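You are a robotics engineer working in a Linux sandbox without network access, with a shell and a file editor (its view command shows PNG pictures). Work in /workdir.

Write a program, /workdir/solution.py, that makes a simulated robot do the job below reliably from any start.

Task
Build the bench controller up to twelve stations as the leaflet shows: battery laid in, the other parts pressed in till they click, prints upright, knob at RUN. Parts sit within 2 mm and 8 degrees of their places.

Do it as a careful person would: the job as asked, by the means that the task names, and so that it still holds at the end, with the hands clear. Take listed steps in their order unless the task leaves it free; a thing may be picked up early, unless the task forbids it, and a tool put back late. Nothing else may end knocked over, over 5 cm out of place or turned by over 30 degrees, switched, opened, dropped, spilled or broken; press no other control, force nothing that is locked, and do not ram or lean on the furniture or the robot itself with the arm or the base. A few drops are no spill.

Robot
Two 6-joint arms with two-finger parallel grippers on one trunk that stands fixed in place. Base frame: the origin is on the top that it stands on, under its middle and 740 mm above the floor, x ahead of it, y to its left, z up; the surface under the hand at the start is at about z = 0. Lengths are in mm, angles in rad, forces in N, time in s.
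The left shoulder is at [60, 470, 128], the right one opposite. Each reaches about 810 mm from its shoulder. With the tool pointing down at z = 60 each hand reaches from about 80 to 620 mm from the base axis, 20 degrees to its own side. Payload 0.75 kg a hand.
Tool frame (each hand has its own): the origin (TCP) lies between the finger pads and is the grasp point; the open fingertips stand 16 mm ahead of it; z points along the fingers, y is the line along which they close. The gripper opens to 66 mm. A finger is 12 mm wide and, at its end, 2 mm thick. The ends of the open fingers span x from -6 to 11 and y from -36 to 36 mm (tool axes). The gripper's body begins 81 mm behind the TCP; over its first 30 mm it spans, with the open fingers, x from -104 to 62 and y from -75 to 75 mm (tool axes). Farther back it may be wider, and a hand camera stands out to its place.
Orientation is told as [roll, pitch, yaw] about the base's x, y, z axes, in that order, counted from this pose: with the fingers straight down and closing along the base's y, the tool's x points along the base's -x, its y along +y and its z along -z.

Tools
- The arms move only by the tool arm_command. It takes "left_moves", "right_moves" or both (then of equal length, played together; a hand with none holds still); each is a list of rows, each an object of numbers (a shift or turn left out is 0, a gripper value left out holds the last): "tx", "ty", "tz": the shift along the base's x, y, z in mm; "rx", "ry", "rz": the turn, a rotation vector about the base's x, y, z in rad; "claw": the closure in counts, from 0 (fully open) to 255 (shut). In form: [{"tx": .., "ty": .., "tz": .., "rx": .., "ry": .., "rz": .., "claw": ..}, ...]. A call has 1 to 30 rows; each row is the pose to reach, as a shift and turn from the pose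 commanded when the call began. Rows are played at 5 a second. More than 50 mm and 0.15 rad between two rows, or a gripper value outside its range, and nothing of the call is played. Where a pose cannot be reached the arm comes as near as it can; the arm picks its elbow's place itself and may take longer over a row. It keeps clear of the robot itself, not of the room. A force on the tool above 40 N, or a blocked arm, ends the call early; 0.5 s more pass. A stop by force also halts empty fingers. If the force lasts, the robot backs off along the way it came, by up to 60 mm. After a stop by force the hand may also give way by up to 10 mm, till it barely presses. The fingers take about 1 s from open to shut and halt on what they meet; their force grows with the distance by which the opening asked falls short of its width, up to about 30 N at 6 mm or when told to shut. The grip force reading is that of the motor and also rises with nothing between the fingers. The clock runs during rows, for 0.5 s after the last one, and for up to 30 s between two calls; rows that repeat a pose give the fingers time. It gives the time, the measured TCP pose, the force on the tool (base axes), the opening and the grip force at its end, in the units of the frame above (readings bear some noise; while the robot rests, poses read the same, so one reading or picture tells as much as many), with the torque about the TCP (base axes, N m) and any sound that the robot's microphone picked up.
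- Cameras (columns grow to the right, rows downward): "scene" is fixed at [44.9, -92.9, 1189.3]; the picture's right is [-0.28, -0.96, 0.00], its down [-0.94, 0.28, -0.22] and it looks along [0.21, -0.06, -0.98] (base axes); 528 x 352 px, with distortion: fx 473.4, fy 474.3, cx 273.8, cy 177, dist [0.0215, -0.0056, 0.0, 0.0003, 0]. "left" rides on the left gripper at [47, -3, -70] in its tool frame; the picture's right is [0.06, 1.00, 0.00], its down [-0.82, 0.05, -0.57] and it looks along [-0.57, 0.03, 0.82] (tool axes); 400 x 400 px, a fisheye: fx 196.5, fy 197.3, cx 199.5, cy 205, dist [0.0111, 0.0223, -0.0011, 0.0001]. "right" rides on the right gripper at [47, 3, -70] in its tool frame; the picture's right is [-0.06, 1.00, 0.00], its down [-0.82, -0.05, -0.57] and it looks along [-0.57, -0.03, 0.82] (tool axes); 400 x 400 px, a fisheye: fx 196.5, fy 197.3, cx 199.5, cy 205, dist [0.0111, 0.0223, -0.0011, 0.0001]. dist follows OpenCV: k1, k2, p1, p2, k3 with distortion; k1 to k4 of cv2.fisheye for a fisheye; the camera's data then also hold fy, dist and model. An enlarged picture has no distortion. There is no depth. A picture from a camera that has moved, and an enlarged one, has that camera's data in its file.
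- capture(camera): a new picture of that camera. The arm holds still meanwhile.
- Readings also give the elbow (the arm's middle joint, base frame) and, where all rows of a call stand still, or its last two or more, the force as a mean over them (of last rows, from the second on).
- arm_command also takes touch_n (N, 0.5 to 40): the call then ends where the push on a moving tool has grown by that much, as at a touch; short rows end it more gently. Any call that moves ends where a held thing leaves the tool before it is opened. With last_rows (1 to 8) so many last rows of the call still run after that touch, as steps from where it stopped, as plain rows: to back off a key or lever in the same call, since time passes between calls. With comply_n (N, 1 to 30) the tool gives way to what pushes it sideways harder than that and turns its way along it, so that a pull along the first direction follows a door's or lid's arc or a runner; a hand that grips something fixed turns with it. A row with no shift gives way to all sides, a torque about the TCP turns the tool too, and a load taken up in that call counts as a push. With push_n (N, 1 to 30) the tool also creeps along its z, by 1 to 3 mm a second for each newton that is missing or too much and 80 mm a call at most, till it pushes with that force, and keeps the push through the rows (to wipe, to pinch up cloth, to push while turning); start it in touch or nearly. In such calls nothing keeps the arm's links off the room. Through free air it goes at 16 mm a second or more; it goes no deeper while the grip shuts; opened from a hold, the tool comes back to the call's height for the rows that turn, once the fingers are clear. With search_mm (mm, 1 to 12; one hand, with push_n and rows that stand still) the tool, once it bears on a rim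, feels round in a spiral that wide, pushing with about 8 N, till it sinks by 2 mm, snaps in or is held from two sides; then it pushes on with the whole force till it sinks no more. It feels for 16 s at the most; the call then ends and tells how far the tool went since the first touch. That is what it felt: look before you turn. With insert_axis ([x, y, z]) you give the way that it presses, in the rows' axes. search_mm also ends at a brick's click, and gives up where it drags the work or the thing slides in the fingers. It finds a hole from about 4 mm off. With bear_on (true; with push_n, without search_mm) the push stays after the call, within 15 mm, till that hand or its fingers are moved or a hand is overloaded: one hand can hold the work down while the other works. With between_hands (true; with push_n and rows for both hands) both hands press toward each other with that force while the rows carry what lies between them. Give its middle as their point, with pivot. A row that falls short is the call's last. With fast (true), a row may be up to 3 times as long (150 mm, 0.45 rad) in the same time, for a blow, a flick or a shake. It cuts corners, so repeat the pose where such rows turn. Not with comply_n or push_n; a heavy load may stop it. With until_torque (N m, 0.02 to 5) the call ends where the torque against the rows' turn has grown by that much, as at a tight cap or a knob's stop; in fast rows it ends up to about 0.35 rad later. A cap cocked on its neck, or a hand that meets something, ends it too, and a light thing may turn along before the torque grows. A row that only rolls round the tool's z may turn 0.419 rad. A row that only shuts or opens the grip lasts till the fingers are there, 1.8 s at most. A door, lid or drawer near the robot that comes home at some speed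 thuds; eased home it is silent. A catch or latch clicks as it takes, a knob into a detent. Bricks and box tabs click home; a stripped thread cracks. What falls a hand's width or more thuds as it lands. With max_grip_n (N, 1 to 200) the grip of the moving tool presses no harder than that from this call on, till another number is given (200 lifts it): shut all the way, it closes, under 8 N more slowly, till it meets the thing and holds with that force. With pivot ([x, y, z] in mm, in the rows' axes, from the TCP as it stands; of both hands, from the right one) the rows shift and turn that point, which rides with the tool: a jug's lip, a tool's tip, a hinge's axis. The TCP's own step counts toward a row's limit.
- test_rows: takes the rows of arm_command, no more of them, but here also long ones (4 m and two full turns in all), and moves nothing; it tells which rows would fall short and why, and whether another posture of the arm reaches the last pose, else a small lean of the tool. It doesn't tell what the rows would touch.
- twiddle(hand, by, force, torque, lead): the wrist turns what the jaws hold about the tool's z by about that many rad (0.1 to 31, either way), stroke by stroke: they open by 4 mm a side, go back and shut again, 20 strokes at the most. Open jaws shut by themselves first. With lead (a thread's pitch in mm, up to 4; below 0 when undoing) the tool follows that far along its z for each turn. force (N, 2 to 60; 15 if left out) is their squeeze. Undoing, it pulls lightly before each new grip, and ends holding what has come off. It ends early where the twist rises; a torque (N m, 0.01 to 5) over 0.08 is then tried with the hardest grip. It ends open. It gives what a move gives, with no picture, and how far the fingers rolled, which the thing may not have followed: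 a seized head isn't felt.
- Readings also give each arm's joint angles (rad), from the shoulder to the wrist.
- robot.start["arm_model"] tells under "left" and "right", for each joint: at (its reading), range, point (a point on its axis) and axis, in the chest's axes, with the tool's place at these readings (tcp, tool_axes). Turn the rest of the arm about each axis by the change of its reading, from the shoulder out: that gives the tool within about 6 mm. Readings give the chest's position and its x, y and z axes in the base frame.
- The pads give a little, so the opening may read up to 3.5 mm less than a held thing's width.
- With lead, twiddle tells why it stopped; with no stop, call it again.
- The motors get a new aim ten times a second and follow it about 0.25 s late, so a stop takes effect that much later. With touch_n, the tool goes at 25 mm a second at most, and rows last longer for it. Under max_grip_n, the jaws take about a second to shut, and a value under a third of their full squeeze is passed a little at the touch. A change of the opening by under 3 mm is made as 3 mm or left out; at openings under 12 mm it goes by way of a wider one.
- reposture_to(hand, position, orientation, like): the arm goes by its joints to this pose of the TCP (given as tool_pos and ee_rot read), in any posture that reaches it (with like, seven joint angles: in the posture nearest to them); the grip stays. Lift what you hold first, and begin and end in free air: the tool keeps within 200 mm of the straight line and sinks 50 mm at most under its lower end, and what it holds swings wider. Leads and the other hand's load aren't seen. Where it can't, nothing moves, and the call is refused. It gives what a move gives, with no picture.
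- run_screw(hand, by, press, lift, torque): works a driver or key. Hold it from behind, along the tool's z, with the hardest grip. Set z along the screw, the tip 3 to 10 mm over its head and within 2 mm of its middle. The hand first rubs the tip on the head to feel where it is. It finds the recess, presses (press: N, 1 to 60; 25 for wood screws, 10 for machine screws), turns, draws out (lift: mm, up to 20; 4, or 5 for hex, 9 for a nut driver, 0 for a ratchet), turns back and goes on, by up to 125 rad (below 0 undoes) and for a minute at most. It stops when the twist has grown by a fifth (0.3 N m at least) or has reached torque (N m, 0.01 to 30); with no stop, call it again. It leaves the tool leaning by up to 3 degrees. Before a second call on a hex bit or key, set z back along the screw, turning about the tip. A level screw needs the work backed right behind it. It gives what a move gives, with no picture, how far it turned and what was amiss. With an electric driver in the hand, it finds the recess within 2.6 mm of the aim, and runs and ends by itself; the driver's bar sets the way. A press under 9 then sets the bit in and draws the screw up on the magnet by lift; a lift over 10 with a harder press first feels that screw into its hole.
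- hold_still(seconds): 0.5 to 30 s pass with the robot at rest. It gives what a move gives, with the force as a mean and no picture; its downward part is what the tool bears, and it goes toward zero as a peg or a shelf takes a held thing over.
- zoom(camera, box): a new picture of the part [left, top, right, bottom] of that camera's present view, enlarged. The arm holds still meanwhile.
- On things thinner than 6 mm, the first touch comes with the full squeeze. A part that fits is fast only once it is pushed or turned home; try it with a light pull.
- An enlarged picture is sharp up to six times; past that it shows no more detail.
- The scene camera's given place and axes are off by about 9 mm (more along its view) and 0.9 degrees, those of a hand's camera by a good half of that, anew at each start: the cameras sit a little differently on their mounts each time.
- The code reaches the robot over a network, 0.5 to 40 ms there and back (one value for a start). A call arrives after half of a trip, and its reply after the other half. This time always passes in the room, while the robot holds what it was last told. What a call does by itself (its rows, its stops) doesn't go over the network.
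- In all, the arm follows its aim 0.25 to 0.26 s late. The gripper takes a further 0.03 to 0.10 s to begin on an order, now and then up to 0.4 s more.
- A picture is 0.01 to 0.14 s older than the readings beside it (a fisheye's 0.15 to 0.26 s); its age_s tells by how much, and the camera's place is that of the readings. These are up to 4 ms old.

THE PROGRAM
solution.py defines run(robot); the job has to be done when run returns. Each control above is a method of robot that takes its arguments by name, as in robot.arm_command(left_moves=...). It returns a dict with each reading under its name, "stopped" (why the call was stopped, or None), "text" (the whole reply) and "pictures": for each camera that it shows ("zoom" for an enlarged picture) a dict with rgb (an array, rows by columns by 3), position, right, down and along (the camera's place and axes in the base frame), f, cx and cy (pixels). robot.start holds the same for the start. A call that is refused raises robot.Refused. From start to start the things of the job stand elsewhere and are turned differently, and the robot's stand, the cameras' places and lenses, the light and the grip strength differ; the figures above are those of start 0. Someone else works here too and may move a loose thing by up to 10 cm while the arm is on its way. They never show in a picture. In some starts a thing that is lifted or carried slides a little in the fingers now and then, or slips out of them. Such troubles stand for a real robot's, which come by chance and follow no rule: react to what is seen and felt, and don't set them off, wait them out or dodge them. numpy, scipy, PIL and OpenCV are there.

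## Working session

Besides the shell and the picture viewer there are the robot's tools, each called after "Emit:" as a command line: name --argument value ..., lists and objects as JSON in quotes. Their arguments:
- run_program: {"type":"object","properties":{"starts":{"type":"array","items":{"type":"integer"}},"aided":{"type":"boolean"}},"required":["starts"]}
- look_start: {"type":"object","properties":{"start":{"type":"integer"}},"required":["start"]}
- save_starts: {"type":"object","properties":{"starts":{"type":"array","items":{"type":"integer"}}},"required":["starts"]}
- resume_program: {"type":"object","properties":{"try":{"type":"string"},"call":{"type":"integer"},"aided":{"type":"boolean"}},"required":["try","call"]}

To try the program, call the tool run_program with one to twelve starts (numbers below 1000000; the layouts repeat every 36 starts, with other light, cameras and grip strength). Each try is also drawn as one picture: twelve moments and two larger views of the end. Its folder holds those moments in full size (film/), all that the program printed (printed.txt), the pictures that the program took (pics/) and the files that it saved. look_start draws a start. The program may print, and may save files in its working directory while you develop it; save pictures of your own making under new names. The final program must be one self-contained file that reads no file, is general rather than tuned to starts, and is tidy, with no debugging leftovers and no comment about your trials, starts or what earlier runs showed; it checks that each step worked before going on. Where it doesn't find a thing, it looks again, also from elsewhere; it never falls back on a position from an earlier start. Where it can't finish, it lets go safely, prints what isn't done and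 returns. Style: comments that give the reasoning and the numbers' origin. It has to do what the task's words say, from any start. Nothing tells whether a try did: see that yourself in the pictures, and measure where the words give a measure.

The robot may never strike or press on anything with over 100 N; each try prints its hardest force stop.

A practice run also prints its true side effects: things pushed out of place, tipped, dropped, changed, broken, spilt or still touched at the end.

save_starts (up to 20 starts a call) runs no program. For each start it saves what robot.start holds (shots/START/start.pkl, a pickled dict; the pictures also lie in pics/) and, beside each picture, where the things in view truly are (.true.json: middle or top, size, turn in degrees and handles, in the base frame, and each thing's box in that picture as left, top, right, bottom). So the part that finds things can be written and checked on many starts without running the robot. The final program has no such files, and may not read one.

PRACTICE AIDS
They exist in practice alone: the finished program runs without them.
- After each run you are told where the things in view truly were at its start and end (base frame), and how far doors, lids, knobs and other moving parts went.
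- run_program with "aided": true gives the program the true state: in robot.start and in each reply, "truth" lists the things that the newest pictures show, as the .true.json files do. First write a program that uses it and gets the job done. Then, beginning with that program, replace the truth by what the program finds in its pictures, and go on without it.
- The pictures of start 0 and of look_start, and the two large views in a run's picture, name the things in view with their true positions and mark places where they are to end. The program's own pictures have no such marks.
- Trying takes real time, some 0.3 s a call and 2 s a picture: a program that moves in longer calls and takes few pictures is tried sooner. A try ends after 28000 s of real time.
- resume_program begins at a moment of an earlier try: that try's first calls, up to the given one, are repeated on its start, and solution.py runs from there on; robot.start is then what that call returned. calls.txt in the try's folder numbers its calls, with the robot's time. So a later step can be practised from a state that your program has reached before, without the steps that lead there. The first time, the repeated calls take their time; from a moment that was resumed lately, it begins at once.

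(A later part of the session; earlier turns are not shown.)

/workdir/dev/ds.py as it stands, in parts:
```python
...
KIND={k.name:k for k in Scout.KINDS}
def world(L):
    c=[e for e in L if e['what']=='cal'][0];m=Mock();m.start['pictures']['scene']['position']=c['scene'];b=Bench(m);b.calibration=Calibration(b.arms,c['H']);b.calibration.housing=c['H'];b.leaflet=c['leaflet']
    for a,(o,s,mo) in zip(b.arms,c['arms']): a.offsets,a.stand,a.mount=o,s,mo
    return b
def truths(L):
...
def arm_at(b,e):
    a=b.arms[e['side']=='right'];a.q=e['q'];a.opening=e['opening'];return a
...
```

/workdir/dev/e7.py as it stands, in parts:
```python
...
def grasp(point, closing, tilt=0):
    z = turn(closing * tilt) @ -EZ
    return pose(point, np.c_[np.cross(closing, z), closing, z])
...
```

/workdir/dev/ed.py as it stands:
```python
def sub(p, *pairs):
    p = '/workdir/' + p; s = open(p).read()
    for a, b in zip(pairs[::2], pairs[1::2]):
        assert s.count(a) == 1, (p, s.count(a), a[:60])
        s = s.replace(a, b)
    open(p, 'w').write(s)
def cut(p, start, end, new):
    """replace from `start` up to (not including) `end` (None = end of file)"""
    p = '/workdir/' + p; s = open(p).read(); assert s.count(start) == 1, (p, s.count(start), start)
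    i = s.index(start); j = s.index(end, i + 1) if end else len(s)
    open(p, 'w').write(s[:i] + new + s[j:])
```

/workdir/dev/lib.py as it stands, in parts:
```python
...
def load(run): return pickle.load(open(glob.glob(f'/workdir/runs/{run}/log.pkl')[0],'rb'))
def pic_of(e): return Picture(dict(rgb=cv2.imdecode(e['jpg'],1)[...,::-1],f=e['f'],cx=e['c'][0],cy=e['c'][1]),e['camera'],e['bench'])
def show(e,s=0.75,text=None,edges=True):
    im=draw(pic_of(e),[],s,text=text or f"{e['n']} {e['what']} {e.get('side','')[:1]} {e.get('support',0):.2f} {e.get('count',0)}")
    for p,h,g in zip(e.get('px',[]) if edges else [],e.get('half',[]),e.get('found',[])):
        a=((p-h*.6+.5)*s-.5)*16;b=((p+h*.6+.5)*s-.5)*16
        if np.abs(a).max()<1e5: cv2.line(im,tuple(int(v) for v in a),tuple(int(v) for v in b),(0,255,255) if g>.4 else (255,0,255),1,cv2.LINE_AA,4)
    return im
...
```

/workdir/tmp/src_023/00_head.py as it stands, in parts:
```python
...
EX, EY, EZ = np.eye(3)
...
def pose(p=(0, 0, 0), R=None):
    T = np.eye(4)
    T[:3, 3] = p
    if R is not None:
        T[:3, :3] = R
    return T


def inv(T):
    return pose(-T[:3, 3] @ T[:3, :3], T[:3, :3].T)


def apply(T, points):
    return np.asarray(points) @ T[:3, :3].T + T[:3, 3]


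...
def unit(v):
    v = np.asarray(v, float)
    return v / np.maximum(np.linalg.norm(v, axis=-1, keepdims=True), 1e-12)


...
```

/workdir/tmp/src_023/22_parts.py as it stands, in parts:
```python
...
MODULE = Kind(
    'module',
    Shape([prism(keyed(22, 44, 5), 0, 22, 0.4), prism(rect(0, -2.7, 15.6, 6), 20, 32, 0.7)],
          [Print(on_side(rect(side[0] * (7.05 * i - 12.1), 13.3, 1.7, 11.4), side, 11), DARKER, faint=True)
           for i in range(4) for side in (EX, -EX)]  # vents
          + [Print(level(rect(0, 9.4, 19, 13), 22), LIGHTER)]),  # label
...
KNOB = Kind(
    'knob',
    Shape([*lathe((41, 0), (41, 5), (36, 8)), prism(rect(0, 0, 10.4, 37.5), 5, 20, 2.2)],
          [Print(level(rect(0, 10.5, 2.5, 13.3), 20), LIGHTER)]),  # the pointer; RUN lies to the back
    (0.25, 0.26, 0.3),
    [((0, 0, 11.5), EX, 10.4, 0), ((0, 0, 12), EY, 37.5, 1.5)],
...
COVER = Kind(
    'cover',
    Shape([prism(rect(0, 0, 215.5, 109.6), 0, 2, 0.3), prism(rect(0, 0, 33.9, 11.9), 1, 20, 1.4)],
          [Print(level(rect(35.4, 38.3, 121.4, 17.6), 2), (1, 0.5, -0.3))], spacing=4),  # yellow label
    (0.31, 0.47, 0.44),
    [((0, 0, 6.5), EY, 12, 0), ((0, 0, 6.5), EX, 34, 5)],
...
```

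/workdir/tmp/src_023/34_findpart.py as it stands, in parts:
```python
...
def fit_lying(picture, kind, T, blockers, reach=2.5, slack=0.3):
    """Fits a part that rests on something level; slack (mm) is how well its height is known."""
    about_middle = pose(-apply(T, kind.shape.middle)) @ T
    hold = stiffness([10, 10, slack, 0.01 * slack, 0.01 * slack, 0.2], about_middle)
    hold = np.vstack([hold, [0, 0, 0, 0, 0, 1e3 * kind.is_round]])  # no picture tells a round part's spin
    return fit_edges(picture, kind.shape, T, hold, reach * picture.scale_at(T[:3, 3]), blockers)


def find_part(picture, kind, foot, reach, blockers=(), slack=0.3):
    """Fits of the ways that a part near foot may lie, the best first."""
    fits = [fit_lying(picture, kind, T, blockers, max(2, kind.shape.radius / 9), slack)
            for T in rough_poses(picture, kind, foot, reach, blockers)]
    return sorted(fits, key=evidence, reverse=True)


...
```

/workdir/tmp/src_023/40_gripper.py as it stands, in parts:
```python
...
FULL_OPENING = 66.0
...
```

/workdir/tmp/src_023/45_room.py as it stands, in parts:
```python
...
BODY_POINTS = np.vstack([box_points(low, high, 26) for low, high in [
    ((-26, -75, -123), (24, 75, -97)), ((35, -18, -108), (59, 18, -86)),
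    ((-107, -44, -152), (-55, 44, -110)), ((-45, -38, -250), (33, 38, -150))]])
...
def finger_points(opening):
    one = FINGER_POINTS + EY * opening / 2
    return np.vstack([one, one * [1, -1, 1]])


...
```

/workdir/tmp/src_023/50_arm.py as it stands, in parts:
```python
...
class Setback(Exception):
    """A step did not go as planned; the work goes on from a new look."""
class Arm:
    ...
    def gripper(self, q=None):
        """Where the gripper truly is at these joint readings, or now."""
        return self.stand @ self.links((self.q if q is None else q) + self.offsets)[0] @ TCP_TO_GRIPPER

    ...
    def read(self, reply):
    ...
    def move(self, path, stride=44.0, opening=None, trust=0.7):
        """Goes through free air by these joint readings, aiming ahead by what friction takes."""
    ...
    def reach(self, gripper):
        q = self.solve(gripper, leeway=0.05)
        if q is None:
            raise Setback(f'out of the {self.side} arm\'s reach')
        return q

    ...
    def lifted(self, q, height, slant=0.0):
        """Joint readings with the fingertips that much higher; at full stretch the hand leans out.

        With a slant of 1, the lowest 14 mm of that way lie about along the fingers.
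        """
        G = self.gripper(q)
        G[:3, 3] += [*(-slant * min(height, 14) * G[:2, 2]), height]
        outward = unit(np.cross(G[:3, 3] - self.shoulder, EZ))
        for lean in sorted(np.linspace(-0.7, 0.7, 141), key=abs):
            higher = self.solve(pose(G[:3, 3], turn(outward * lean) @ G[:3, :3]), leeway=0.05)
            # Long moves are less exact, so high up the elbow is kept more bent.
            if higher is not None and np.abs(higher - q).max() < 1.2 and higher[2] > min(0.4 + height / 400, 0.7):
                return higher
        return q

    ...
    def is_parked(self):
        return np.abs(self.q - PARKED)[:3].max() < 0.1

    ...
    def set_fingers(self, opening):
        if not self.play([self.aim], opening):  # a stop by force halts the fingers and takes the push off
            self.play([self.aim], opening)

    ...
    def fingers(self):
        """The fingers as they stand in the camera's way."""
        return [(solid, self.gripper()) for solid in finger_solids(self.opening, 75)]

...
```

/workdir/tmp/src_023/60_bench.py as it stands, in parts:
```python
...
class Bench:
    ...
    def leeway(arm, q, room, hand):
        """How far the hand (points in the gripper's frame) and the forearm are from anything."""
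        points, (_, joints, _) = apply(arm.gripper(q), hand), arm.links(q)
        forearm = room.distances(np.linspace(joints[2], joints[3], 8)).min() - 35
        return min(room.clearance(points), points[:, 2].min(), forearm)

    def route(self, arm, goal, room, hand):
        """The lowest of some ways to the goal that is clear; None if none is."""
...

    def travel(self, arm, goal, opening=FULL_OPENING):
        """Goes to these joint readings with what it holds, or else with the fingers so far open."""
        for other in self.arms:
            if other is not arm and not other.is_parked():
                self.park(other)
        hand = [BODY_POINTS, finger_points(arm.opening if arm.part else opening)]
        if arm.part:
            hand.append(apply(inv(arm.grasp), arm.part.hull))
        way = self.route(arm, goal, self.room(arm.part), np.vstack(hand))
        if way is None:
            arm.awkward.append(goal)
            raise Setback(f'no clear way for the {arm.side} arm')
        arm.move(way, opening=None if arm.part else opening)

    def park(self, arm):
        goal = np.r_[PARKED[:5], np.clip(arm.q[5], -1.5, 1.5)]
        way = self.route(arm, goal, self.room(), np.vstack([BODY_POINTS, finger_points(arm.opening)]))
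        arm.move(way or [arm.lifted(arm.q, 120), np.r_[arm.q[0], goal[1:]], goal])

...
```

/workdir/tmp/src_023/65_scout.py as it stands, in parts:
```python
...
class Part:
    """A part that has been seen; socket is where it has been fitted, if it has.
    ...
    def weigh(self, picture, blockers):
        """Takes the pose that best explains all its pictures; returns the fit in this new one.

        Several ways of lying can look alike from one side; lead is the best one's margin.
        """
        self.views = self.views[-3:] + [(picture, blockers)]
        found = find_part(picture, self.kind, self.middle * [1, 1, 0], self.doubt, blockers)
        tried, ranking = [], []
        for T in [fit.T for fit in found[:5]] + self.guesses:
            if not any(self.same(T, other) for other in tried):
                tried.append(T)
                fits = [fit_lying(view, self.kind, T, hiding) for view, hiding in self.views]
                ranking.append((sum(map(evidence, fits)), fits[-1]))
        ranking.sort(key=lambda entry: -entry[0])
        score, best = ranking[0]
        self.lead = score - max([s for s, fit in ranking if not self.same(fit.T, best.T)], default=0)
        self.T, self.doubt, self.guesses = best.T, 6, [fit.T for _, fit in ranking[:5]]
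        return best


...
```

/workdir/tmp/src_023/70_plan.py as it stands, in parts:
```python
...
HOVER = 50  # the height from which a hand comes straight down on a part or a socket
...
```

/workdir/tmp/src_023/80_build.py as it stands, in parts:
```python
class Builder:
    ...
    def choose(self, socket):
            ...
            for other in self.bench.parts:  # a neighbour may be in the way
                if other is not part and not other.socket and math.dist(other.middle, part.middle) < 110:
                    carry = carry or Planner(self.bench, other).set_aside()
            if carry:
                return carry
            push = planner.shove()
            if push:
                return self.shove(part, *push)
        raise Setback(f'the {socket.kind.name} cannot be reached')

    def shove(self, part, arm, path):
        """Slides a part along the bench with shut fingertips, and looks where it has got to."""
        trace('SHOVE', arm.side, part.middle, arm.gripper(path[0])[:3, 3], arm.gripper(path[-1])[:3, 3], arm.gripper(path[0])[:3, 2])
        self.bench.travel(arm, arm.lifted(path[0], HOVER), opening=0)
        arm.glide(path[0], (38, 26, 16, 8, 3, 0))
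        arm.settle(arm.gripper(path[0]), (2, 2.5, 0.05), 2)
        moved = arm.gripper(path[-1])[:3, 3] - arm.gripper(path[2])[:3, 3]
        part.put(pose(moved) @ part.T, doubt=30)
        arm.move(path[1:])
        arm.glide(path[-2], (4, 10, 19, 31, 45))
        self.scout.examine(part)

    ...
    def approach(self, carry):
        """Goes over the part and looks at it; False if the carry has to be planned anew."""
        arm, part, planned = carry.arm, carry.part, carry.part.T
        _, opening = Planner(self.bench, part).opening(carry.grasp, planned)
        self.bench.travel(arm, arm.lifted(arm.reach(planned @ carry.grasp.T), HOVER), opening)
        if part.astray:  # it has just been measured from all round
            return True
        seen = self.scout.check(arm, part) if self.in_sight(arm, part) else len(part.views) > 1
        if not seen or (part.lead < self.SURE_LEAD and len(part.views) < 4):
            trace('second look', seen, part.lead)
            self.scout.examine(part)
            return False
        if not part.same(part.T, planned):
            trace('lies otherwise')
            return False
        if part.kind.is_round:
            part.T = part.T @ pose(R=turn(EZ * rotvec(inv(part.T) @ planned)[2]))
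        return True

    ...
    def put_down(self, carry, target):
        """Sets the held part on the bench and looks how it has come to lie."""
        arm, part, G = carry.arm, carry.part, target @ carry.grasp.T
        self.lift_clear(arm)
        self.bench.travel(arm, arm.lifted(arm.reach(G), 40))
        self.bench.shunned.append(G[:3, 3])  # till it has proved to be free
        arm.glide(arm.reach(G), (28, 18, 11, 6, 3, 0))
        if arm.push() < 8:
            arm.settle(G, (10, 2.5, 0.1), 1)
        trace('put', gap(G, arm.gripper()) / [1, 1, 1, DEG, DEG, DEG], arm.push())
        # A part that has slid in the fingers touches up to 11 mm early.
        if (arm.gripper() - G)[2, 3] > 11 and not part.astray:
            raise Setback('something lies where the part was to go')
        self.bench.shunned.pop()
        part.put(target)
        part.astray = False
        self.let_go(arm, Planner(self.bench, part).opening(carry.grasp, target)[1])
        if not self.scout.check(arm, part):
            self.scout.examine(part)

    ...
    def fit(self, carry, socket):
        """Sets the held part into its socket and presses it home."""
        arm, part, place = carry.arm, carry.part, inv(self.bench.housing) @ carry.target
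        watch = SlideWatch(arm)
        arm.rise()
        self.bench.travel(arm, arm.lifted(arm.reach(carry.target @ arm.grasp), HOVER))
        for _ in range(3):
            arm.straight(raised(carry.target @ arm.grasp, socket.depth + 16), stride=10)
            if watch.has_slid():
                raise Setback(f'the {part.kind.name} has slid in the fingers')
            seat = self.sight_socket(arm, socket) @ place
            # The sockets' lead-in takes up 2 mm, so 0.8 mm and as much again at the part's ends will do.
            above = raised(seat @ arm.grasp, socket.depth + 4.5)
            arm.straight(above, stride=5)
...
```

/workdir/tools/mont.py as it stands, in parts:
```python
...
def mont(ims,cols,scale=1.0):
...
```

View /workdir/tmp/m.png

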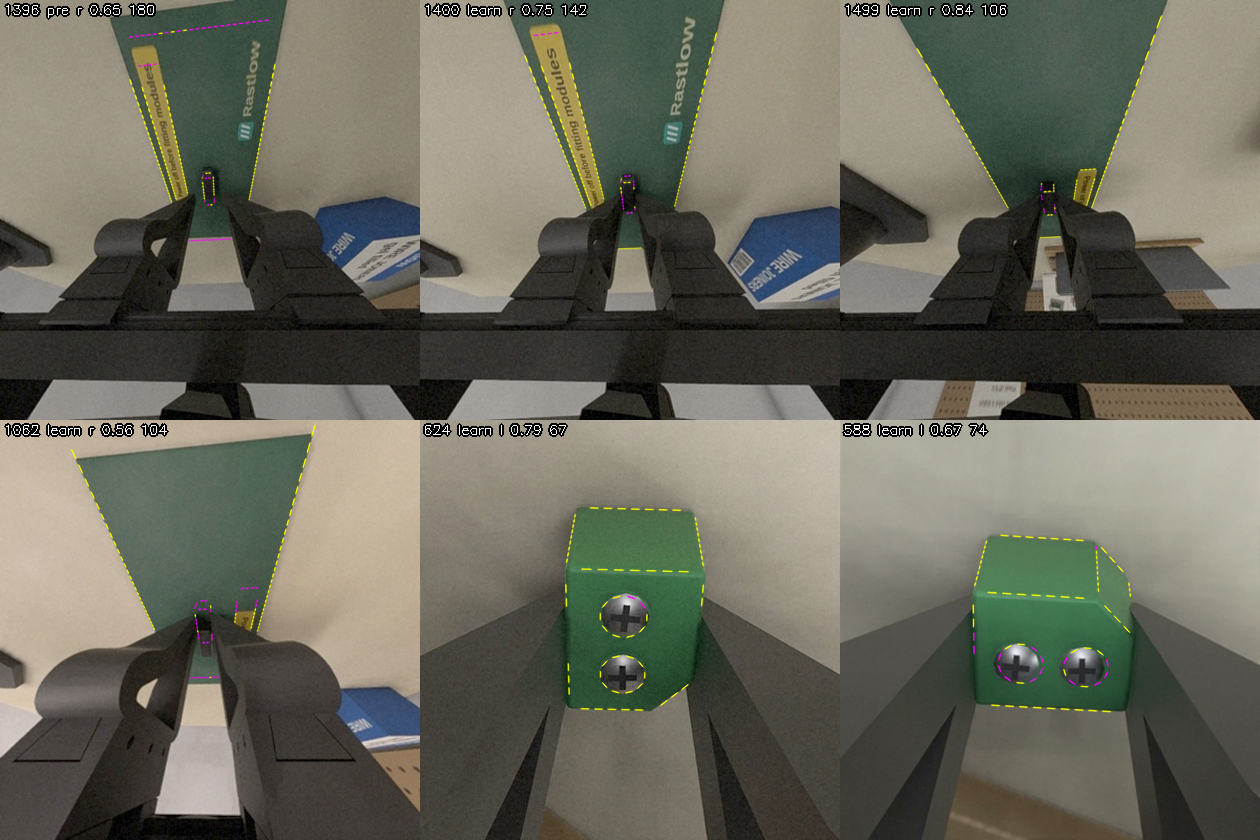

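```bash
cd /workdir && export OMP_NUM_THREADS=1 && cat src/34_findpart.py; cat > dev/t29.py <<'EOF'
exec(open('/workdir/dev/ds.py').read())
L=load('023_start46');ims=[]
for e in L:
    if e.get('name')=='cover' and e['what'] in('identify','check') and e['n']<1400: print(e['n'],e['what'],e['ok'],e['T'][:3,3],e['support'],e['ev'],e['lead']);ims.append(show(e,400/max(pic_of(e).size)))
print([(e['n'],t['centre']) for e in L if e['what']=='truth' and e['n']<1400 for t in e['truth'] if 'cover' in t['name']][::8])
cv2.imwrite('/workdir/tmp/m.png',mont(ims[-6:],3))
EOF
python dev/t29.py
```

```text
def likeness(rgb, bench, kind):
    """How like the kind's colour (0 to 1) each pixel is, in light or in shade."""
    colour = (rgb + 4) / bench
    brightness = np.linalg.norm(colour, axis=-1) / np.linalg.norm(kind.colour)
    hue_error = np.linalg.norm(unit(colour) - unit(kind.colour), axis=-1)
    # Glare pales a colour, so the stronger it is the more it may differ.
    allowed = 0.07 + 0.25 * np.linalg.norm(unit(kind.colour) - unit(LIGHTER))
    return np.clip(2.5 - 2 * hue_error / allowed, 0, 1) * np.clip((2.0 - brightness) / 0.5, 0, 1)


def evidence(fit):
    """How well a fit explains the picture, in mm of edge: found ones count, missing ones count against.

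    An outline always shows, while a crease between like faces often doesn't. Bold prints count
    double, as they tell ways of lying apart that have the same outline.
    """
    if not fit.count:
        return -1.0
    edges = fit.edges
    length = 2 * np.linalg.norm(edges.half, axis=1) / edges.picture.scale_at(fit.T[:3, 3])
    return length @ np.select([edges.outline, edges.shape.bold[edges.index]],
                              [fit.found - 0.35, 2 * fit.found - 0.5], fit.found - 0.15)


def rough_poses(picture, kind, foot, reach, blockers, most=12):
    """The likeliest ways that a part lies within reach (mm) of foot, by the edges' directions."""
    shape, scale = kind.shape, 24 / kind.shape.radius  # a turn of 10 degrees is then 4 px at most
    shift, centre = round(reach * scale), foot + EZ * shape.middle[2]
    # The picture is redrawn as if the camera looked straight at the place.
    half = 36 + shift
    along = centre - picture.camera[:3, 3]
    right = unit(np.cross(picture.camera[:3, 1], along))
    camera = pose(picture.camera[:3, 3], np.c_[right, np.cross(unit(along), right), unit(along)])
    f = scale * np.linalg.norm(along)
    u, v = np.meshgrid(*[(np.arange(2 * half + 1) - half) / f] * 2)
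    blurred = cv2.GaussianBlur(picture.rgb, (0, 0), max(0.4 * picture.scale_at(centre) / scale, 0.3))
    rgb = sample(blurred, picture.pixels(apply(camera, np.dstack([u, v, np.ones_like(u)]))))
    small = Picture(dict(rgb=rgb, f=f, cx=half, cy=half), camera)
    gx, gy = cv2.Sobel(rgb, -1, 1, 0) / 8, cv2.Sobel(rgb, -1, 0, 1) / 8
    layers = []
    for angle in np.arange(12) * math.pi / 12:
        across = ((gx * math.cos(angle) + gy * math.sin(angle)) ** 2).sum(2)
        lengthwise = (gx * gx + gy * gy).sum(2) - across
        layers.append(cv2.blur(across / (across + 8 * lengthwise + 40), (3, 3)))
    layers.append(likeness(rgb, picture.bench, kind))
    windows = np.lib.stride_tricks.sliding_window_view(np.array(layers), (2 * shift + 1,) * 2, (1, 2))

    def gather(layer, pixels, weights):
        x, y = np.clip(np.round(pixels).astype(int) - shift, 0, 72).T
        return np.tensordot(weights.astype(np.float32), windows[layer, y, x], 1)

    poses = []
    for rest in kind.rests:
        turns = []
        for yaw in np.arange(0, 10 if kind.is_round and abs(rest[2, 2]) > 0.9 else 360, 10) * DEG:
            T = pose(foot, turn(EZ * yaw)) @ rest
            edges = Edges(small, shape, T, blockers)
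            length = np.linalg.norm(edges.half, axis=1)
            layer = np.round(np.arctan2(*edges.normal.T[::-1]) * 12 / math.pi).astype(int) % 12
            rim, out = edges.pixels[edges.outline], 1.5 * edges.normal[edges.outline]
            score = (gather(layer, edges.pixels, length) - 0.3 * length.sum()
                     + 0.5 * gather(12, rim - out, length[edges.outline])
                     - 0.5 * gather(12, rim + out, length[edges.outline]))
            _, best, _, at = cv2.minMaxLoc(score)
            turns.append((best, pose(small.on_level(np.array(at) + 36.0, centre[2]) - centre) @ T))
        poses += [t for i, t in enumerate(turns)
                  if t[0] >= max(turns[i - 1][0], turns[(i + 1) % len(turns)][0])]
    return [T for _, T in sorted(poses, key=lambda p: -p[0])[:most]]


def fit_lying(picture, kind, T, blockers, reach=2.5, slack=0.3):
    """Fits a part that rests on something level; slack (mm) is how well its height is known."""
    about_middle = pose(-apply(T, kind.shape.middle)) @ T
    hold = stiffness([10, 10, slack, 0.01 * slack, 0.01 * slack, 0.2], about_middle)
    hold = np.vstack([hold, [0, 0, 0, 0, 0, 1e3 * kind.is_round]])  # no picture tells a round part's spin
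    return fit_edges(picture, kind.shape, T, hold, reach * picture.scale_at(T[:3, 3]), blockers)


def find_part(picture, kind, foot, reach, blockers=(), slack=0.3):
    """Fits of the ways that a part near foot may lie, the best first."""
    fits = [fit_lying(picture, kind, T, blockers, max(2, kind.shape.radius / 9), slack)
            for T in rough_poses(picture, kind, foot, reach, blockers)]
    return sorted(fits, key=evidence, reverse=True)


def shows(fit, kind):
    """Whether a fit is of a real part: its outline is there, with the part's colour inside."""
    if evidence(fit) < 20 or fit.edges.outline.sum() < 8:
        return False
    edges, picture = fit.edges, fit.edges.picture
    rim = picture.pixels(apply(fit.T, edges.points[edges.outline]))
    out = 1.5 * picture.scale_at(fit.T[:3, 3]) * edges.normal[edges.outline]
    inside, outside = sample(picture.rgb, np.array([rim - out, rim + out]))
    if kind is WHITE_BLOCK and np.median(inside / picture.bench) < 0.42:  # black has the same hue
        return False
    if kind is BATTERY and likeness(outside, picture.bench, COVER).mean() > 0.3:  # the cover's yellow label
        return False
    enough = 0.4 if evidence(fit) > 90 else 0.5  # chance fits of the small parts stay under 80 mm
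    return fit.found[edges.outline].mean() > enough and likeness(inside, picture.bench, kind).mean() > 0.3


def spots(view, seen, bench, kind):
    """Rows and columns where a top view (2 mm a pixel) may show a part, the likeliest first."""
    if kind is KNOB:  # it is as black as a module, and told from one in the close picture
        return []
    if kind is WHITE_BLOCK:  # it has the bench's colour, but the bench has no fine detail
        grey = view.mean(2) / bench.mean()
        like = np.minimum(np.abs(cv2.GaussianBlur(grey, (0, 0), 0.8) - cv2.GaussianBlur(grey, (0, 0), 2)) * 40, 1)
    else:
        like = likeness(view, bench, kind)
    like, size = (like * seen).astype(np.float32), kind.shape.radius / 2
    score = cv2.GaussianBlur(like, (0, 0), 0.3 * size) - cv2.GaussianBlur(like, (0, 0), 1.3 * size)
    peaks = np.argwhere((score == ndimage.maximum_filter(score, round(2 * size))) & (score > 0.3))
    return sorted(map(tuple, peaks), key=lambda peak: -score[peak])[:2 if kind is WHITE_BLOCK else 8]


172 identify True [ 518.04 -403.06    0.2 ] 0.7351641828064847 552.4344323917431 231.7662995883868
182 identify False [ 516.6  -403.2    -0.12] 0.836683703469026 355.79906507270033 1.7053025658242404e-13
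189 identify False [ 518.38 -402.63   -0.01] 0.0 -1.0 0.0
199 identify False [ 516.57 -403.38   -0.11] 0.8319856317831048 354.7316180095443 2.2168933355715126e-12
208 identify False [ 517.8  -369.97   -0.02] 0.615042844633407 224.29990968871078 21.59316901549002
217 identify False [ 516.75 -402.31   -0.09] 0.847714325372497 312.14062317291547 0.0005723150563881063
224 identify False [ 516.84 -402.35   -0.11] 0.8920596778127363 337.542744359103 6.252776074688882e-13
234 identify False [ 517.1  -402.51    0.01] 0.8925233622271213 254.3798860557219 0.002527062404993785
652 identify True [ 516.36 -421.39    0.22] 0.6825928172637992 537.8294300086826 315.5782849590832
654 identify False [ 517.   -402.75   -0.1 ] 0.7733611590507473 98.929130366718 24.377705338504327
692 identify False [ 492.96 -416.74    0.01] 0.4467226773434258 13.456470124646032 1.4210854715202004e-14
697 identify False [ 516.49 -402.21    0.01] 0.8858609822134289 60.65148918103087 4.043453732262407
708 identify False [ 517.71 -402.59   -0.  ] 0.9245056587875928 101.28049690779072 73.2550677614459
714 identify False [ 517.66 -402.78    0.01] 0.923146079699204 101.01683982211925 17.413276966346956
1390 check True [ 515.58 -414.52    0.2 ] 0.6634180772959852 591.4378273719324 88.33523190393839
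1393 check True [ 515.82 -410.59    0.23] 0.6671496875577696 578.9529905106175 130.93205282572808
[]
```

View /workdir/tmp/m.png

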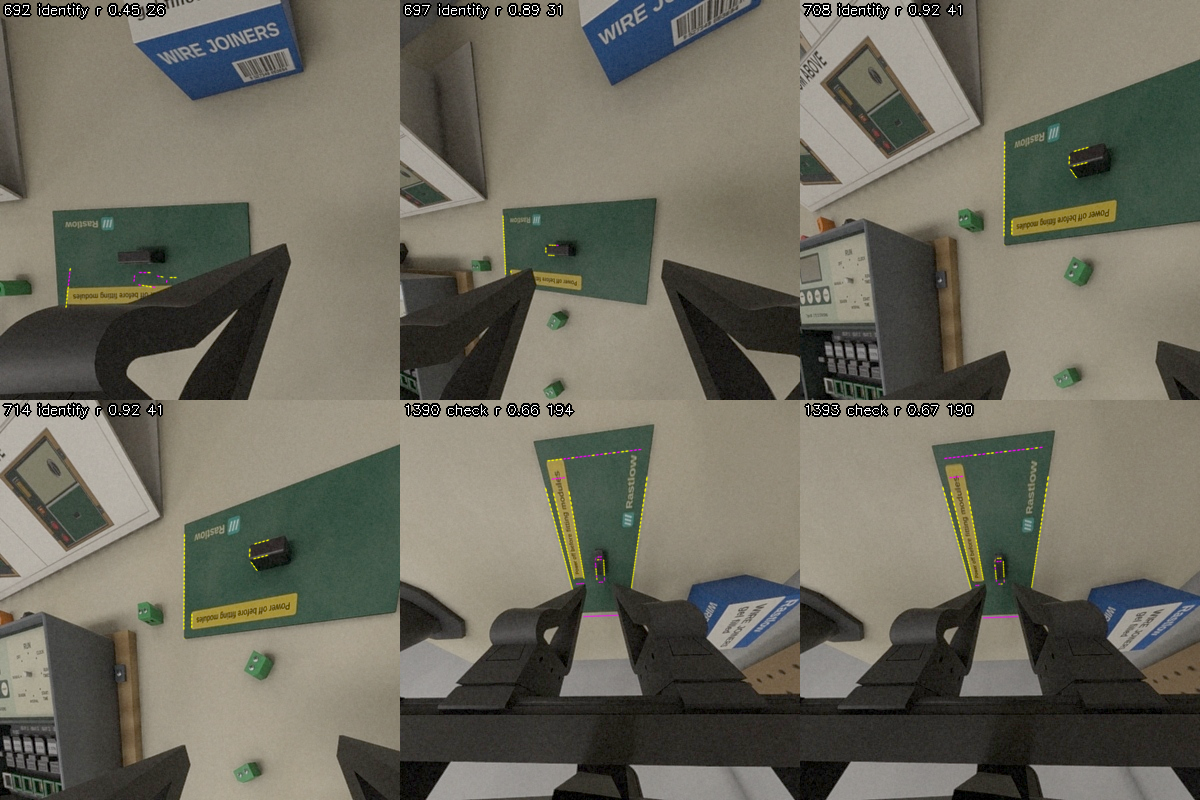

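```bash
cd /workdir && export OMP_NUM_THREADS=1 && cat > dev/t29.py <<'EOF'
exec(open('/workdir/dev/ds.py').read())
ims=[]
for r in sorted(glob.glob('/workdir/runs/02[13]_*')+glob.glob('/workdir/runs/019_*')):
    r=r.split('/')[-1];L=load(r);T=truths(L);b=world(L)
    P=[e for e in L if e['what']=='parts'][0]
    for e in L:
        if e['what']=='identify' and e['ok'] and e['n']<=P['n']:
            k=KIND[e['name']];m=apply(e['T'],k.shape.middle)
            if e['ev']<60 and k in(MODULE,KNOB) or e['ev']<30:
                print(r,e['n'],e['name'],m.round(),'ev %.0f sup %.2f'%(e['ev'],e['support']),'true' if any(t[0] is k and np.linalg.norm(t[1]-m)<20 for t in T) else '?');ims.append(show(e,240/max(pic_of(e).size)))
cv2.imwrite('/workdir/tmp/m.png',mont(ims[-20:],5))
EOF
python dev/t29.py
```

```text
019_start16 140 green block [ 132. -346.   10.] ev 23 sup 0.73 true
021_start47 135 green block [ 167. -342.    9.] ev 21 sup 0.58 true
021_start48 119 module [432. 281.  15.] ev 33 sup 0.74 true
023_start46 168 module [ 165. -488.   15.] ev 25 sup 0.35 ?
```

View /workdir/tmp/m.png

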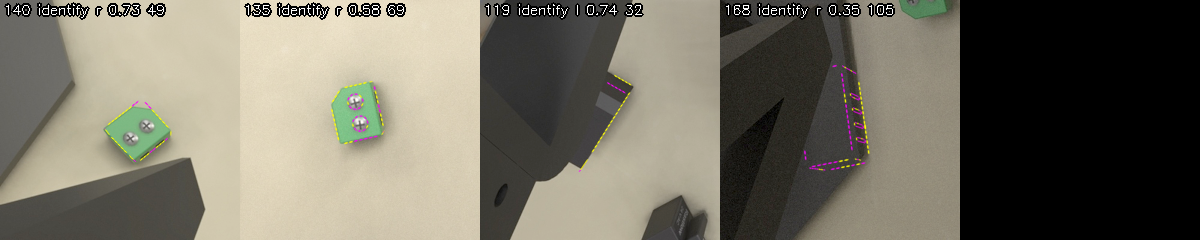

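```bash
cd /workdir && export OMP_NUM_THREADS=1 && python - <<'EOF'
exec(open('dev/ed.py').read())
sub('src/50_arm.py',
'''        With a slant of 1, the lowest 14 mm of that way lie about along the fingers.
        """
        G = self.gripper(q)
        G[:3, 3] += [*(-slant * min(height, 14) * G[:2, 2]), height]
''','''        With a slant of 1, the lowest 14 mm of that way follow the fingers' lean along their pads.
        """
        G = self.gripper(q)
        along_pads = unit(np.cross(G[:3, 1], EZ))
        G[:3, 3] += EZ * height - along_pads * slant * min(height, 14) * (along_pads @ G[:3, 2])
''')
cut('src/60_bench.py','    def travel(self, arm, goal','    def park(self, arm):','''    def travel(self, arm, goal, opening=FULL_OPENING, retries=2):
        """Goes to these joint readings with what it holds, or else with the fingers so far open."""
        for other in self.arms:
            if other is not arm and not other.is_parked():
                self.park(other)
        room, hand = self.room(arm.part), [BODY_POINTS]
        if arm.part:
            hand.append(apply(inv(arm.grasp), arm.part.hull))
        # Beside a wall there is no room to open the fingers, so that waits till the hand has arrived.
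        keep = arm.part or (opening > arm.opening and self.leeway(arm, arm.q, room, finger_points(opening)) < 5)
        way = self.route(arm, goal, room, np.vstack([*hand, finger_points(arm.opening if keep else opening)]))
        if way is None:
            arm.awkward.append(goal)
            raise Setback(f'no clear way for the {arm.side} arm')
        try:
            arm.move(way, opening=None if keep else opening)
        except Setback:
            # A long move can stray by the few mm that are left to full stretch; the rest is then shorter.
            if arm.reply['stopped'] or 'stretched' not in arm.reply['text'] or not retries:
                raise
            self.travel(arm, goal, opening, retries - 1)
        if keep and not arm.part:
            arm.set_fingers(opening)

    def hover(self, arm, q, height, opening=FULL_OPENING):
        """Travels to that height over the fingertips' place at q."""
        known = len(arm.awkward)
        arm.awkward.append(q)  # till the hand has got there
        self.travel(arm, arm.lifted(q, height), opening)
        del arm.awkward[known:]

''')
sub('src/80_build.py',
'self.bench.travel(arm, arm.lifted(path[0], HOVER), opening=0)','self.bench.hover(arm, path[0], HOVER, opening=0)',
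'self.bench.travel(arm, arm.lifted(arm.reach(planned @ carry.grasp.T), HOVER), opening)','self.bench.hover(arm, arm.reach(planned @ carry.grasp.T), HOVER, opening)',
'self.bench.travel(arm, arm.lifted(arm.reach(G), 40))','self.bench.hover(arm, arm.reach(G), 40)',
'self.bench.travel(arm, arm.lifted(arm.reach(carry.target @ arm.grasp), HOVER))','self.bench.hover(arm, arm.reach(carry.target @ arm.grasp), HOVER)',
'''        raise Setback(f'the {socket.kind.name} cannot be reached')
''','''        for arm in self.bench.arms:  # nothing else is left, so postures that have failed get another chance
            arm.awkward.clear()
        raise Setback(f'the {socket.kind.name} cannot be reached')
''')
sub('src/65_scout.py','''        found = find_part(picture, self.kind, self.middle * [1, 1, 0], self.doubt, blockers)
''','''        reach = max(self.doubt, self.kind.shape.radius / 4)  # long edges still fit when a fit has slid along them
        found = find_part(picture, self.kind, self.middle * [1, 1, 0], reach, blockers)
''')
EOF
cat > dev/t30.py <<'EOF'
exec(open('/workdir/dev/ds.py').read())
for run,n0,ns in(('023_start46',652,(1390,1393)),):
    L=load(run);b=world(L);E={e['n']:e for e in L if 'jpg' in e}
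    p=Part(COVER,E[n0]['T'],6);a=arm_at(b,E[n0]);p.views=[(pic_of(E[n0]),a.fingers())]
    for n in ns:
        a=arm_at(b,E[n]);f=p.weigh(pic_of(E[n]),a.fingers());print(n,f.T[:3,3],f.support,p.lead)
# all cover checks, from starts slid by +-18 mm
for r in sorted(glob.glob('/workdir/runs/02[13]_*')):
    L=load(r.split('/')[-1]);b=world(L)
    for e in [e for e in L if e['what']=='check' and e['name']=='cover' and e['ok']][:1]:
        out=[]
        for s in(-20,-10,10,20):
            p=Part(COVER,e['T']@pose(EX*s),6);a=arm_at(b,e);f=p.weigh(pic_of(e),a.fingers());out.append((inv(e['T'])@f.T)[0,3])
        print(r[-11:],'%.2f'%e['support'],np.array(out))
EOF
python dev/t30.py
```

```text
1390 [ 516.14 -393.85    0.19] 0.6658830061197114 206.7653198443768
1393 [ 516.05 -402.99    0.25] 0.9001022043422603 511.4051490363272
021_start38 0.86 [-0.52 -0.15  0.42  0.43]
021_start41 0.89 [0.01 0.01 0.01 3.98]
021_start43 0.88 [-14.29  -0.01  -0.28  -0.01]
021_start45 0.92 [-0.  -0.  -0.   6.6]
021_start47 0.86 [ 0.    0.   -1.15  4.87]
021_start48 0.85 [-0.    0.   -0.    8.16]
021_start49 0.85 [ 0.01  0.01  0.01 -8.64]
023_start46 0.66 [-4.09 18.64 11.79 11.79]
023_start51 0.90 [-8.53 -0.   -0.   -0.  ]
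023_start53 0.57 [ -3.62 -10.2   11.92  11.92]
023_start80 0.89 [0.01 0.01 0.   1.25]
023_start82 0.87 [0.01 0.01 0.01 6.58]
023_start86 0.89 [-0.07 -0.07 -0.07 -0.07]
```

```bash
cd /workdir && export OMP_NUM_THREADS=1 && sed -n 1,58p src/30_vision.py; cat > dev/t31.py <<'EOF'
exec(open('/workdir/dev/ds.py').read())
for r in sorted(glob.glob('/workdir/runs/02[13]_*')):
    L=load(r.split('/')[-1]);b=world(L)
    for e in [e for e in L if e['what']=='check' and e['name']=='cover' and e['ok']][:1]:
        a=arm_at(b,e);pic=pic_of(e)
        T=max((fit_lying(pic,COVER,e['T']@pose(EX*s),a.fingers()) for s in range(-21,22,3)),key=evidence).T
        print(r[-11:],*[np.array([(inv(T)@fit_lying(pic,COVER,T@pose(EX*s),a.fingers(),reach).T)[0,3] for s in(-14,-8,-4,4,8,14)]).round() for reach in(2.5,13,30)])
EOF
python dev/t31.py
```

```text
# ---------------------------------------------------------------------------------------------
# Measuring a shape's pose in a picture by its edges.
# ---------------------------------------------------------------------------------------------

class Picture:
    """An enlarged picture, which is free of distortion.

    camera is its pose in the base frame, and bench the colour that the bench has in it.
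    """

    def __init__(self, data, camera, bench=None):
        self.rgb = data['rgb'].astype(np.float32)
        self.f, self.centre = data['f'], np.array([data['cx'], data['cy']])
        self.size = np.array(self.rgb.shape[1::-1])
        self.camera, self.bench = camera, bench

    def project(self, points):
        """Pixels of points that are given in the camera's frame."""
        return points[..., :2] / np.maximum(points[..., 2:], 1e-3) * self.f + self.centre

    def pixels(self, points):
        """Pixels of points that are given in the base frame."""
        return self.project(apply(inv(self.camera), points))

    def scale_at(self, point):
        """Pixels per mm at a point of the base frame."""
        return self.f / max((point - self.camera[:3, 3]) @ self.camera[:3, 2], 20)

    def holds(self, pixels, margin=2):
        return ((pixels >= margin) & (pixels <= self.size - 1 - margin)).all(-1)

    def on_level(self, pixels, z):
        """Where the rays through these pixels meet the height z."""
        flat = (np.asarray(pixels) - self.centre) / self.f
        rays = np.concatenate([flat, np.ones_like(flat[..., :1])], -1) @ self.camera[:3, :3].T
        eye = self.camera[:3, 3]
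        return eye + rays * (z - eye[2]) / np.minimum(rays[..., 2:], -1e-3)


def stated_camera(data):
    """A camera's pose as a picture's data state it; their rounded axes are squared up."""
    U, _, V = np.linalg.svd(np.array([data['right'], data['down'], data['along']]).T)
    return pose(data['position'], U @ V)


def sample(image, pixels):
    pixels = pixels.astype(np.float32)
    return cv2.remap(image, pixels[..., 0], pixels[..., 1], cv2.INTER_LINEAR,
                     borderMode=cv2.BORDER_REPLICATE)


class Edges:
    """The edge pieces of a shape at pose T that lie in a picture.

    blockers are (solid, pose) pairs that may stand in the way; prints whose tag is in `covered`
    are left out.
    """

021_start38 [-16.  -2.  -0.   0.   2.  15.] [-0. -0. -0.  0. -0.  1.] [-0. -0. -0.  0.  0.  0.]
021_start41 [-15.  -7.  -0.   4.   8.  14.] [-0. -7. -0. -0.  4. 11.] [-0. -0. -0. -0. -0.  4.]
021_start43 [-14.  -0.  -0.   0.   0.   2.] [-14.  -0.  -0.   0.   0.   0.] [-14.  -0.  -0.   0.   0.   0.]
021_start45 [-13.  -8.  -3.   3.   8.  14.] [-11.  -7.  -0.   0.   6.  12.] [-6. -0. -0.  0.  0.  8.]
021_start47 [-14.  -8.  -0.   3.   8.  14.] [-15.  -7.  -0.  -0.   5.  12.] [-14.  -0.  -0.  -0.  -0.   5.]
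021_start48 [-16.  -8.  -4.   4.   8.  14.] [-5. -5.  0.  0.  4. 12.] [ 0.  0.  0.  0.  0. 10.]
021_start49 [-14.  -9.  -0.   3.   8.  15.] [-10.  -1.   0.   0.   1.   8.] [-9.  0.  0.  0.  0.  3.]
023_start46 [-14.  -8.  -4.   3.   8.  14.] [-12.  -7.   0.   0.   7.  11.] [-12.   0.   0.   0.   0.   7.]
023_start51 [-14.  -8.  -4.   4.   8.  13.] [-12.  -6.  -0.  -0.   5.   4.] [-11.  -0.  -0.  -0.  -0.  -0.]
023_start53 [-14.  -8.  -0.   2.   8.  14.] [-11.  -8.  -0.  -0.   6.  11.] [-13.  -0.  -0.  -0.  -0.  -0.]
023_start80 [-14.  -8.   0.   3.   8.  14.] [-11.   0.   0.   0.   4.   9.] [-0.  0.  0.  0.  0.  4.]
023_start82 [-14.  -8.  -0.   4.   8.  14.] [-13.  -8.   0.   0.   6.  12.] [-11.   0.   0.   0.   0.  10.]
023_start86 [-14.  -9.  -0.   0.   9.  14.] [-10.  -0.  -0.  -0.  -0.   1.] [-0. -0. -0. -0. -0. -0.]
```

```bash
cd /workdir && wc -l src/*.py && cat src/34_findpart.py && cat dev/t30.py
```

```text
    81 src/00_head.py
   117 src/10_shapes.py
    50 src/20_housing.py
   118 src/22_parts.py
   157 src/30_vision.py
    59 src/32_findhousing.py
   116 src/34_findpart.py
   108 src/36_tumbled.py
    31 src/40_gripper.py
    98 src/45_room.py
   264 src/50_arm.py
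    58 src/55_calibration.py
   216 src/60_bench.py
   226 src/65_scout.py
   224 src/70_plan.py
    51 src/75_slide.py
   305 src/80_build.py
    10 src/90_run.py
  2289 total
def likeness(rgb, bench, kind):
    """How like the kind's colour (0 to 1) each pixel is, in light or in shade."""
    colour = (rgb + 4) / bench
    brightness = np.linalg.norm(colour, axis=-1) / np.linalg.norm(kind.colour)
    hue_error = np.linalg.norm(unit(colour) - unit(kind.colour), axis=-1)
    # Glare pales a colour, so the stronger it is the more it may differ.
    allowed = 0.07 + 0.25 * np.linalg.norm(unit(kind.colour) - unit(LIGHTER))
    return np.clip(2.5 - 2 * hue_error / allowed, 0, 1) * np.clip((2.0 - brightness) / 0.5, 0, 1)


def evidence(fit):
    """How well a fit explains the picture, in mm of edge: found ones count, missing ones count against.

    An outline always shows, while a crease between like faces often doesn't. Bold prints count
    double, as they tell ways of lying apart that have the same outline.
    """
    if not fit.count:
        return -1.0
    edges = fit.edges
    length = 2 * np.linalg.norm(edges.half, axis=1) / edges.picture.scale_at(fit.T[:3, 3])
    return length @ np.select([edges.outline, edges.shape.bold[edges.index]],
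                              [fit.found - 0.35, 2 * fit.found - 0.5], fit.found - 0.15)


def rough_poses(picture, kind, foot, reach, blockers, most=12):
    """The likeliest ways that a part lies within reach (mm) of foot, by the edges' directions."""
    shape, scale = kind.shape, 24 / kind.shape.radius  # a turn of 10 degrees is then 4 px at most
    shift, centre = round(reach * scale), foot + EZ * shape.middle[2]
    # The picture is redrawn as if the camera looked straight at the place.
    half = 36 + shift
    along = centre - picture.camera[:3, 3]
    right = unit(np.cross(picture.camera[:3, 1], along))
    camera = pose(picture.camera[:3, 3], np.c_[right, np.cross(unit(along), right), unit(along)])
    f = scale * np.linalg.norm(along)
    u, v = np.meshgrid(*[(np.arange(2 * half + 1) - half) / f] * 2)
    blurred = cv2.GaussianBlur(picture.rgb, (0, 0), max(0.4 * picture.scale_at(centre) / scale, 0.3))
    rgb = sample(blurred, picture.pixels(apply(camera, np.dstack([u, v, np.ones_like(u)]))))
    small = Picture(dict(rgb=rgb, f=f, cx=half, cy=half), camera)
    gx, gy = cv2.Sobel(rgb, -1, 1, 0) / 8, cv2.Sobel(rgb, -1, 0, 1) / 8
    layers = []
    for angle in np.arange(12) * math.pi / 12:
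        across = ((gx * math.cos(angle) + gy * math.sin(angle)) ** 2).sum(2)
        lengthwise = (gx * gx + gy * gy).sum(2) - across
        layers.append(cv2.blur(across / (across + 8 * lengthwise + 40), (3, 3)))
    layers.append(likeness(rgb, picture.bench, kind))
    windows = np.lib.stride_tricks.sliding_window_view(np.array(layers), (2 * shift + 1,) * 2, (1, 2))

    def gather(layer, pixels, weights):
        x, y = np.clip(np.round(pixels).astype(int) - shift, 0, 72).T
        return np.tensordot(weights.astype(np.float32), windows[layer, y, x], 1)

    poses = []
    for rest in kind.rests:
        turns = []
        for yaw in np.arange(0, 10 if kind.is_round and abs(rest[2, 2]) > 0.9 else 360, 10) * DEG:
            T = pose(foot, turn(EZ * yaw)) @ rest
            edges = Edges(small, shape, T, blockers)
            length = np.linalg.norm(edges.half, axis=1)
            layer = np.round(np.arctan2(*edges.normal.T[::-1]) * 12 / math.pi).astype(int) % 12
            rim, out = edges.pixels[edges.outline], 1.5 * edges.normal[edges.outline]
            score = (gather(layer, edges.pixels, length) - 0.3 * length.sum()
                     + 0.5 * gather(12, rim - out, length[edges.outline])
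                     - 0.5 * gather(12, rim + out, length[edges.outline]))
            _, best, _, at = cv2.minMaxLoc(score)
            turns.append((best, pose(small.on_level(np.array(at) + 36.0, centre[2]) - centre) @ T))
        poses += [t for i, t in enumerate(turns)
                  if t[0] >= max(turns[i - 1][0], turns[(i + 1) % len(turns)][0])]
    return [T for _, T in sorted(poses, key=lambda p: -p[0])[:most]]


def fit_lying(picture, kind, T, blockers, reach=2.5, slack=0.3):
    """Fits a part that rests on something level; slack (mm) is how well its height is known."""
    about_middle = pose(-apply(T, kind.shape.middle)) @ T
    hold = stiffness([10, 10, slack, 0.01 * slack, 0.01 * slack, 0.2], about_middle)
    hold = np.vstack([hold, [0, 0, 0, 0, 0, 1e3 * kind.is_round]])  # no picture tells a round part's spin
    return fit_edges(picture, kind.shape, T, hold, reach * picture.scale_at(T[:3, 3]), blockers)


def find_part(picture, kind, foot, reach, blockers=(), slack=0.3):
    """Fits of the ways that a part near foot may lie, the best first."""
    fits = [fit_lying(picture, kind, T, blockers, max(2, kind.shape.radius / 9), slack)
            for T in rough_poses(picture, kind, foot, reach, blockers)]
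    return sorted(fits, key=evidence, reverse=True)


def shows(fit, kind):
    """Whether a fit is of a real part: its outline is there, with the part's colour inside."""
    if evidence(fit) < 20 or fit.edges.outline.sum() < 8:
        return False
    edges, picture = fit.edges, fit.edges.picture
    rim = picture.pixels(apply(fit.T, edges.points[edges.outline]))
    out = 1.5 * picture.scale_at(fit.T[:3, 3]) * edges.normal[edges.outline]
    inside, outside = sample(picture.rgb, np.array([rim - out, rim + out]))
    if kind is WHITE_BLOCK and np.median(inside / picture.bench) < 0.42:  # black has the same hue
        return False
    if kind is BATTERY and likeness(outside, picture.bench, COVER).mean() > 0.3:  # the cover's yellow label
        return False
    enough = 0.4 if evidence(fit) > 90 else 0.5  # chance fits of the small parts stay under 80 mm
    return fit.found[edges.outline].mean() > enough and likeness(inside, picture.bench, kind).mean() > 0.3


def spots(view, seen, bench, kind):
    """Rows and columns where a top view (2 mm a pixel) may show a part, the likeliest first."""
    if kind is KNOB:  # it is as black as a module, and told from one in the close picture
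        return []
    if kind is WHITE_BLOCK:  # it has the bench's colour, but the bench has no fine detail
        grey = view.mean(2) / bench.mean()
        like = np.minimum(np.abs(cv2.GaussianBlur(grey, (0, 0), 0.8) - cv2.GaussianBlur(grey, (0, 0), 2)) * 40, 1)
    else:
        like = likeness(view, bench, kind)
    like, size = (like * seen).astype(np.float32), kind.shape.radius / 2
    score = cv2.GaussianBlur(like, (0, 0), 0.3 * size) - cv2.GaussianBlur(like, (0, 0), 1.3 * size)
    peaks = np.argwhere((score == ndimage.maximum_filter(score, round(2 * size))) & (score > 0.3))
    return sorted(map(tuple, peaks), key=lambda peak: -score[peak])[:2 if kind is WHITE_BLOCK else 8]


exec(open('/workdir/dev/ds.py').read())
for run,n0,ns in(('023_start46',652,(1390,1393)),):
    L=load(run);b=world(L);E={e['n']:e for e in L if 'jpg' in e}
    p=Part(COVER,E[n0]['T'],6);a=arm_at(b,E[n0]);p.views=[(pic_of(E[n0]),a.fingers())]
    for n in ns:
        a=arm_at(b,E[n]);f=p.weigh(pic_of(E[n]),a.fingers());print(n,f.T[:3,3],f.support,p.lead)
# all cover checks, from starts slid by +-18 mm
for r in sorted(glob.glob('/workdir/runs/02[13]_*')):
    L=load(r.split('/')[-1]);b=world(L)
    for e in [e for e in L if e['what']=='check' and e['name']=='cover' and e['ok']][:1]:
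        out=[]
        for s in(-20,-10,10,20):
            p=Part(COVER,e['T']@pose(EX*s),6);a=arm_at(b,e);f=p.weigh(pic_of(e),a.fingers());out.append((inv(e['T'])@f.T)[0,3])
        print(r[-11:],'%.2f'%e['support'],np.array(out))
```

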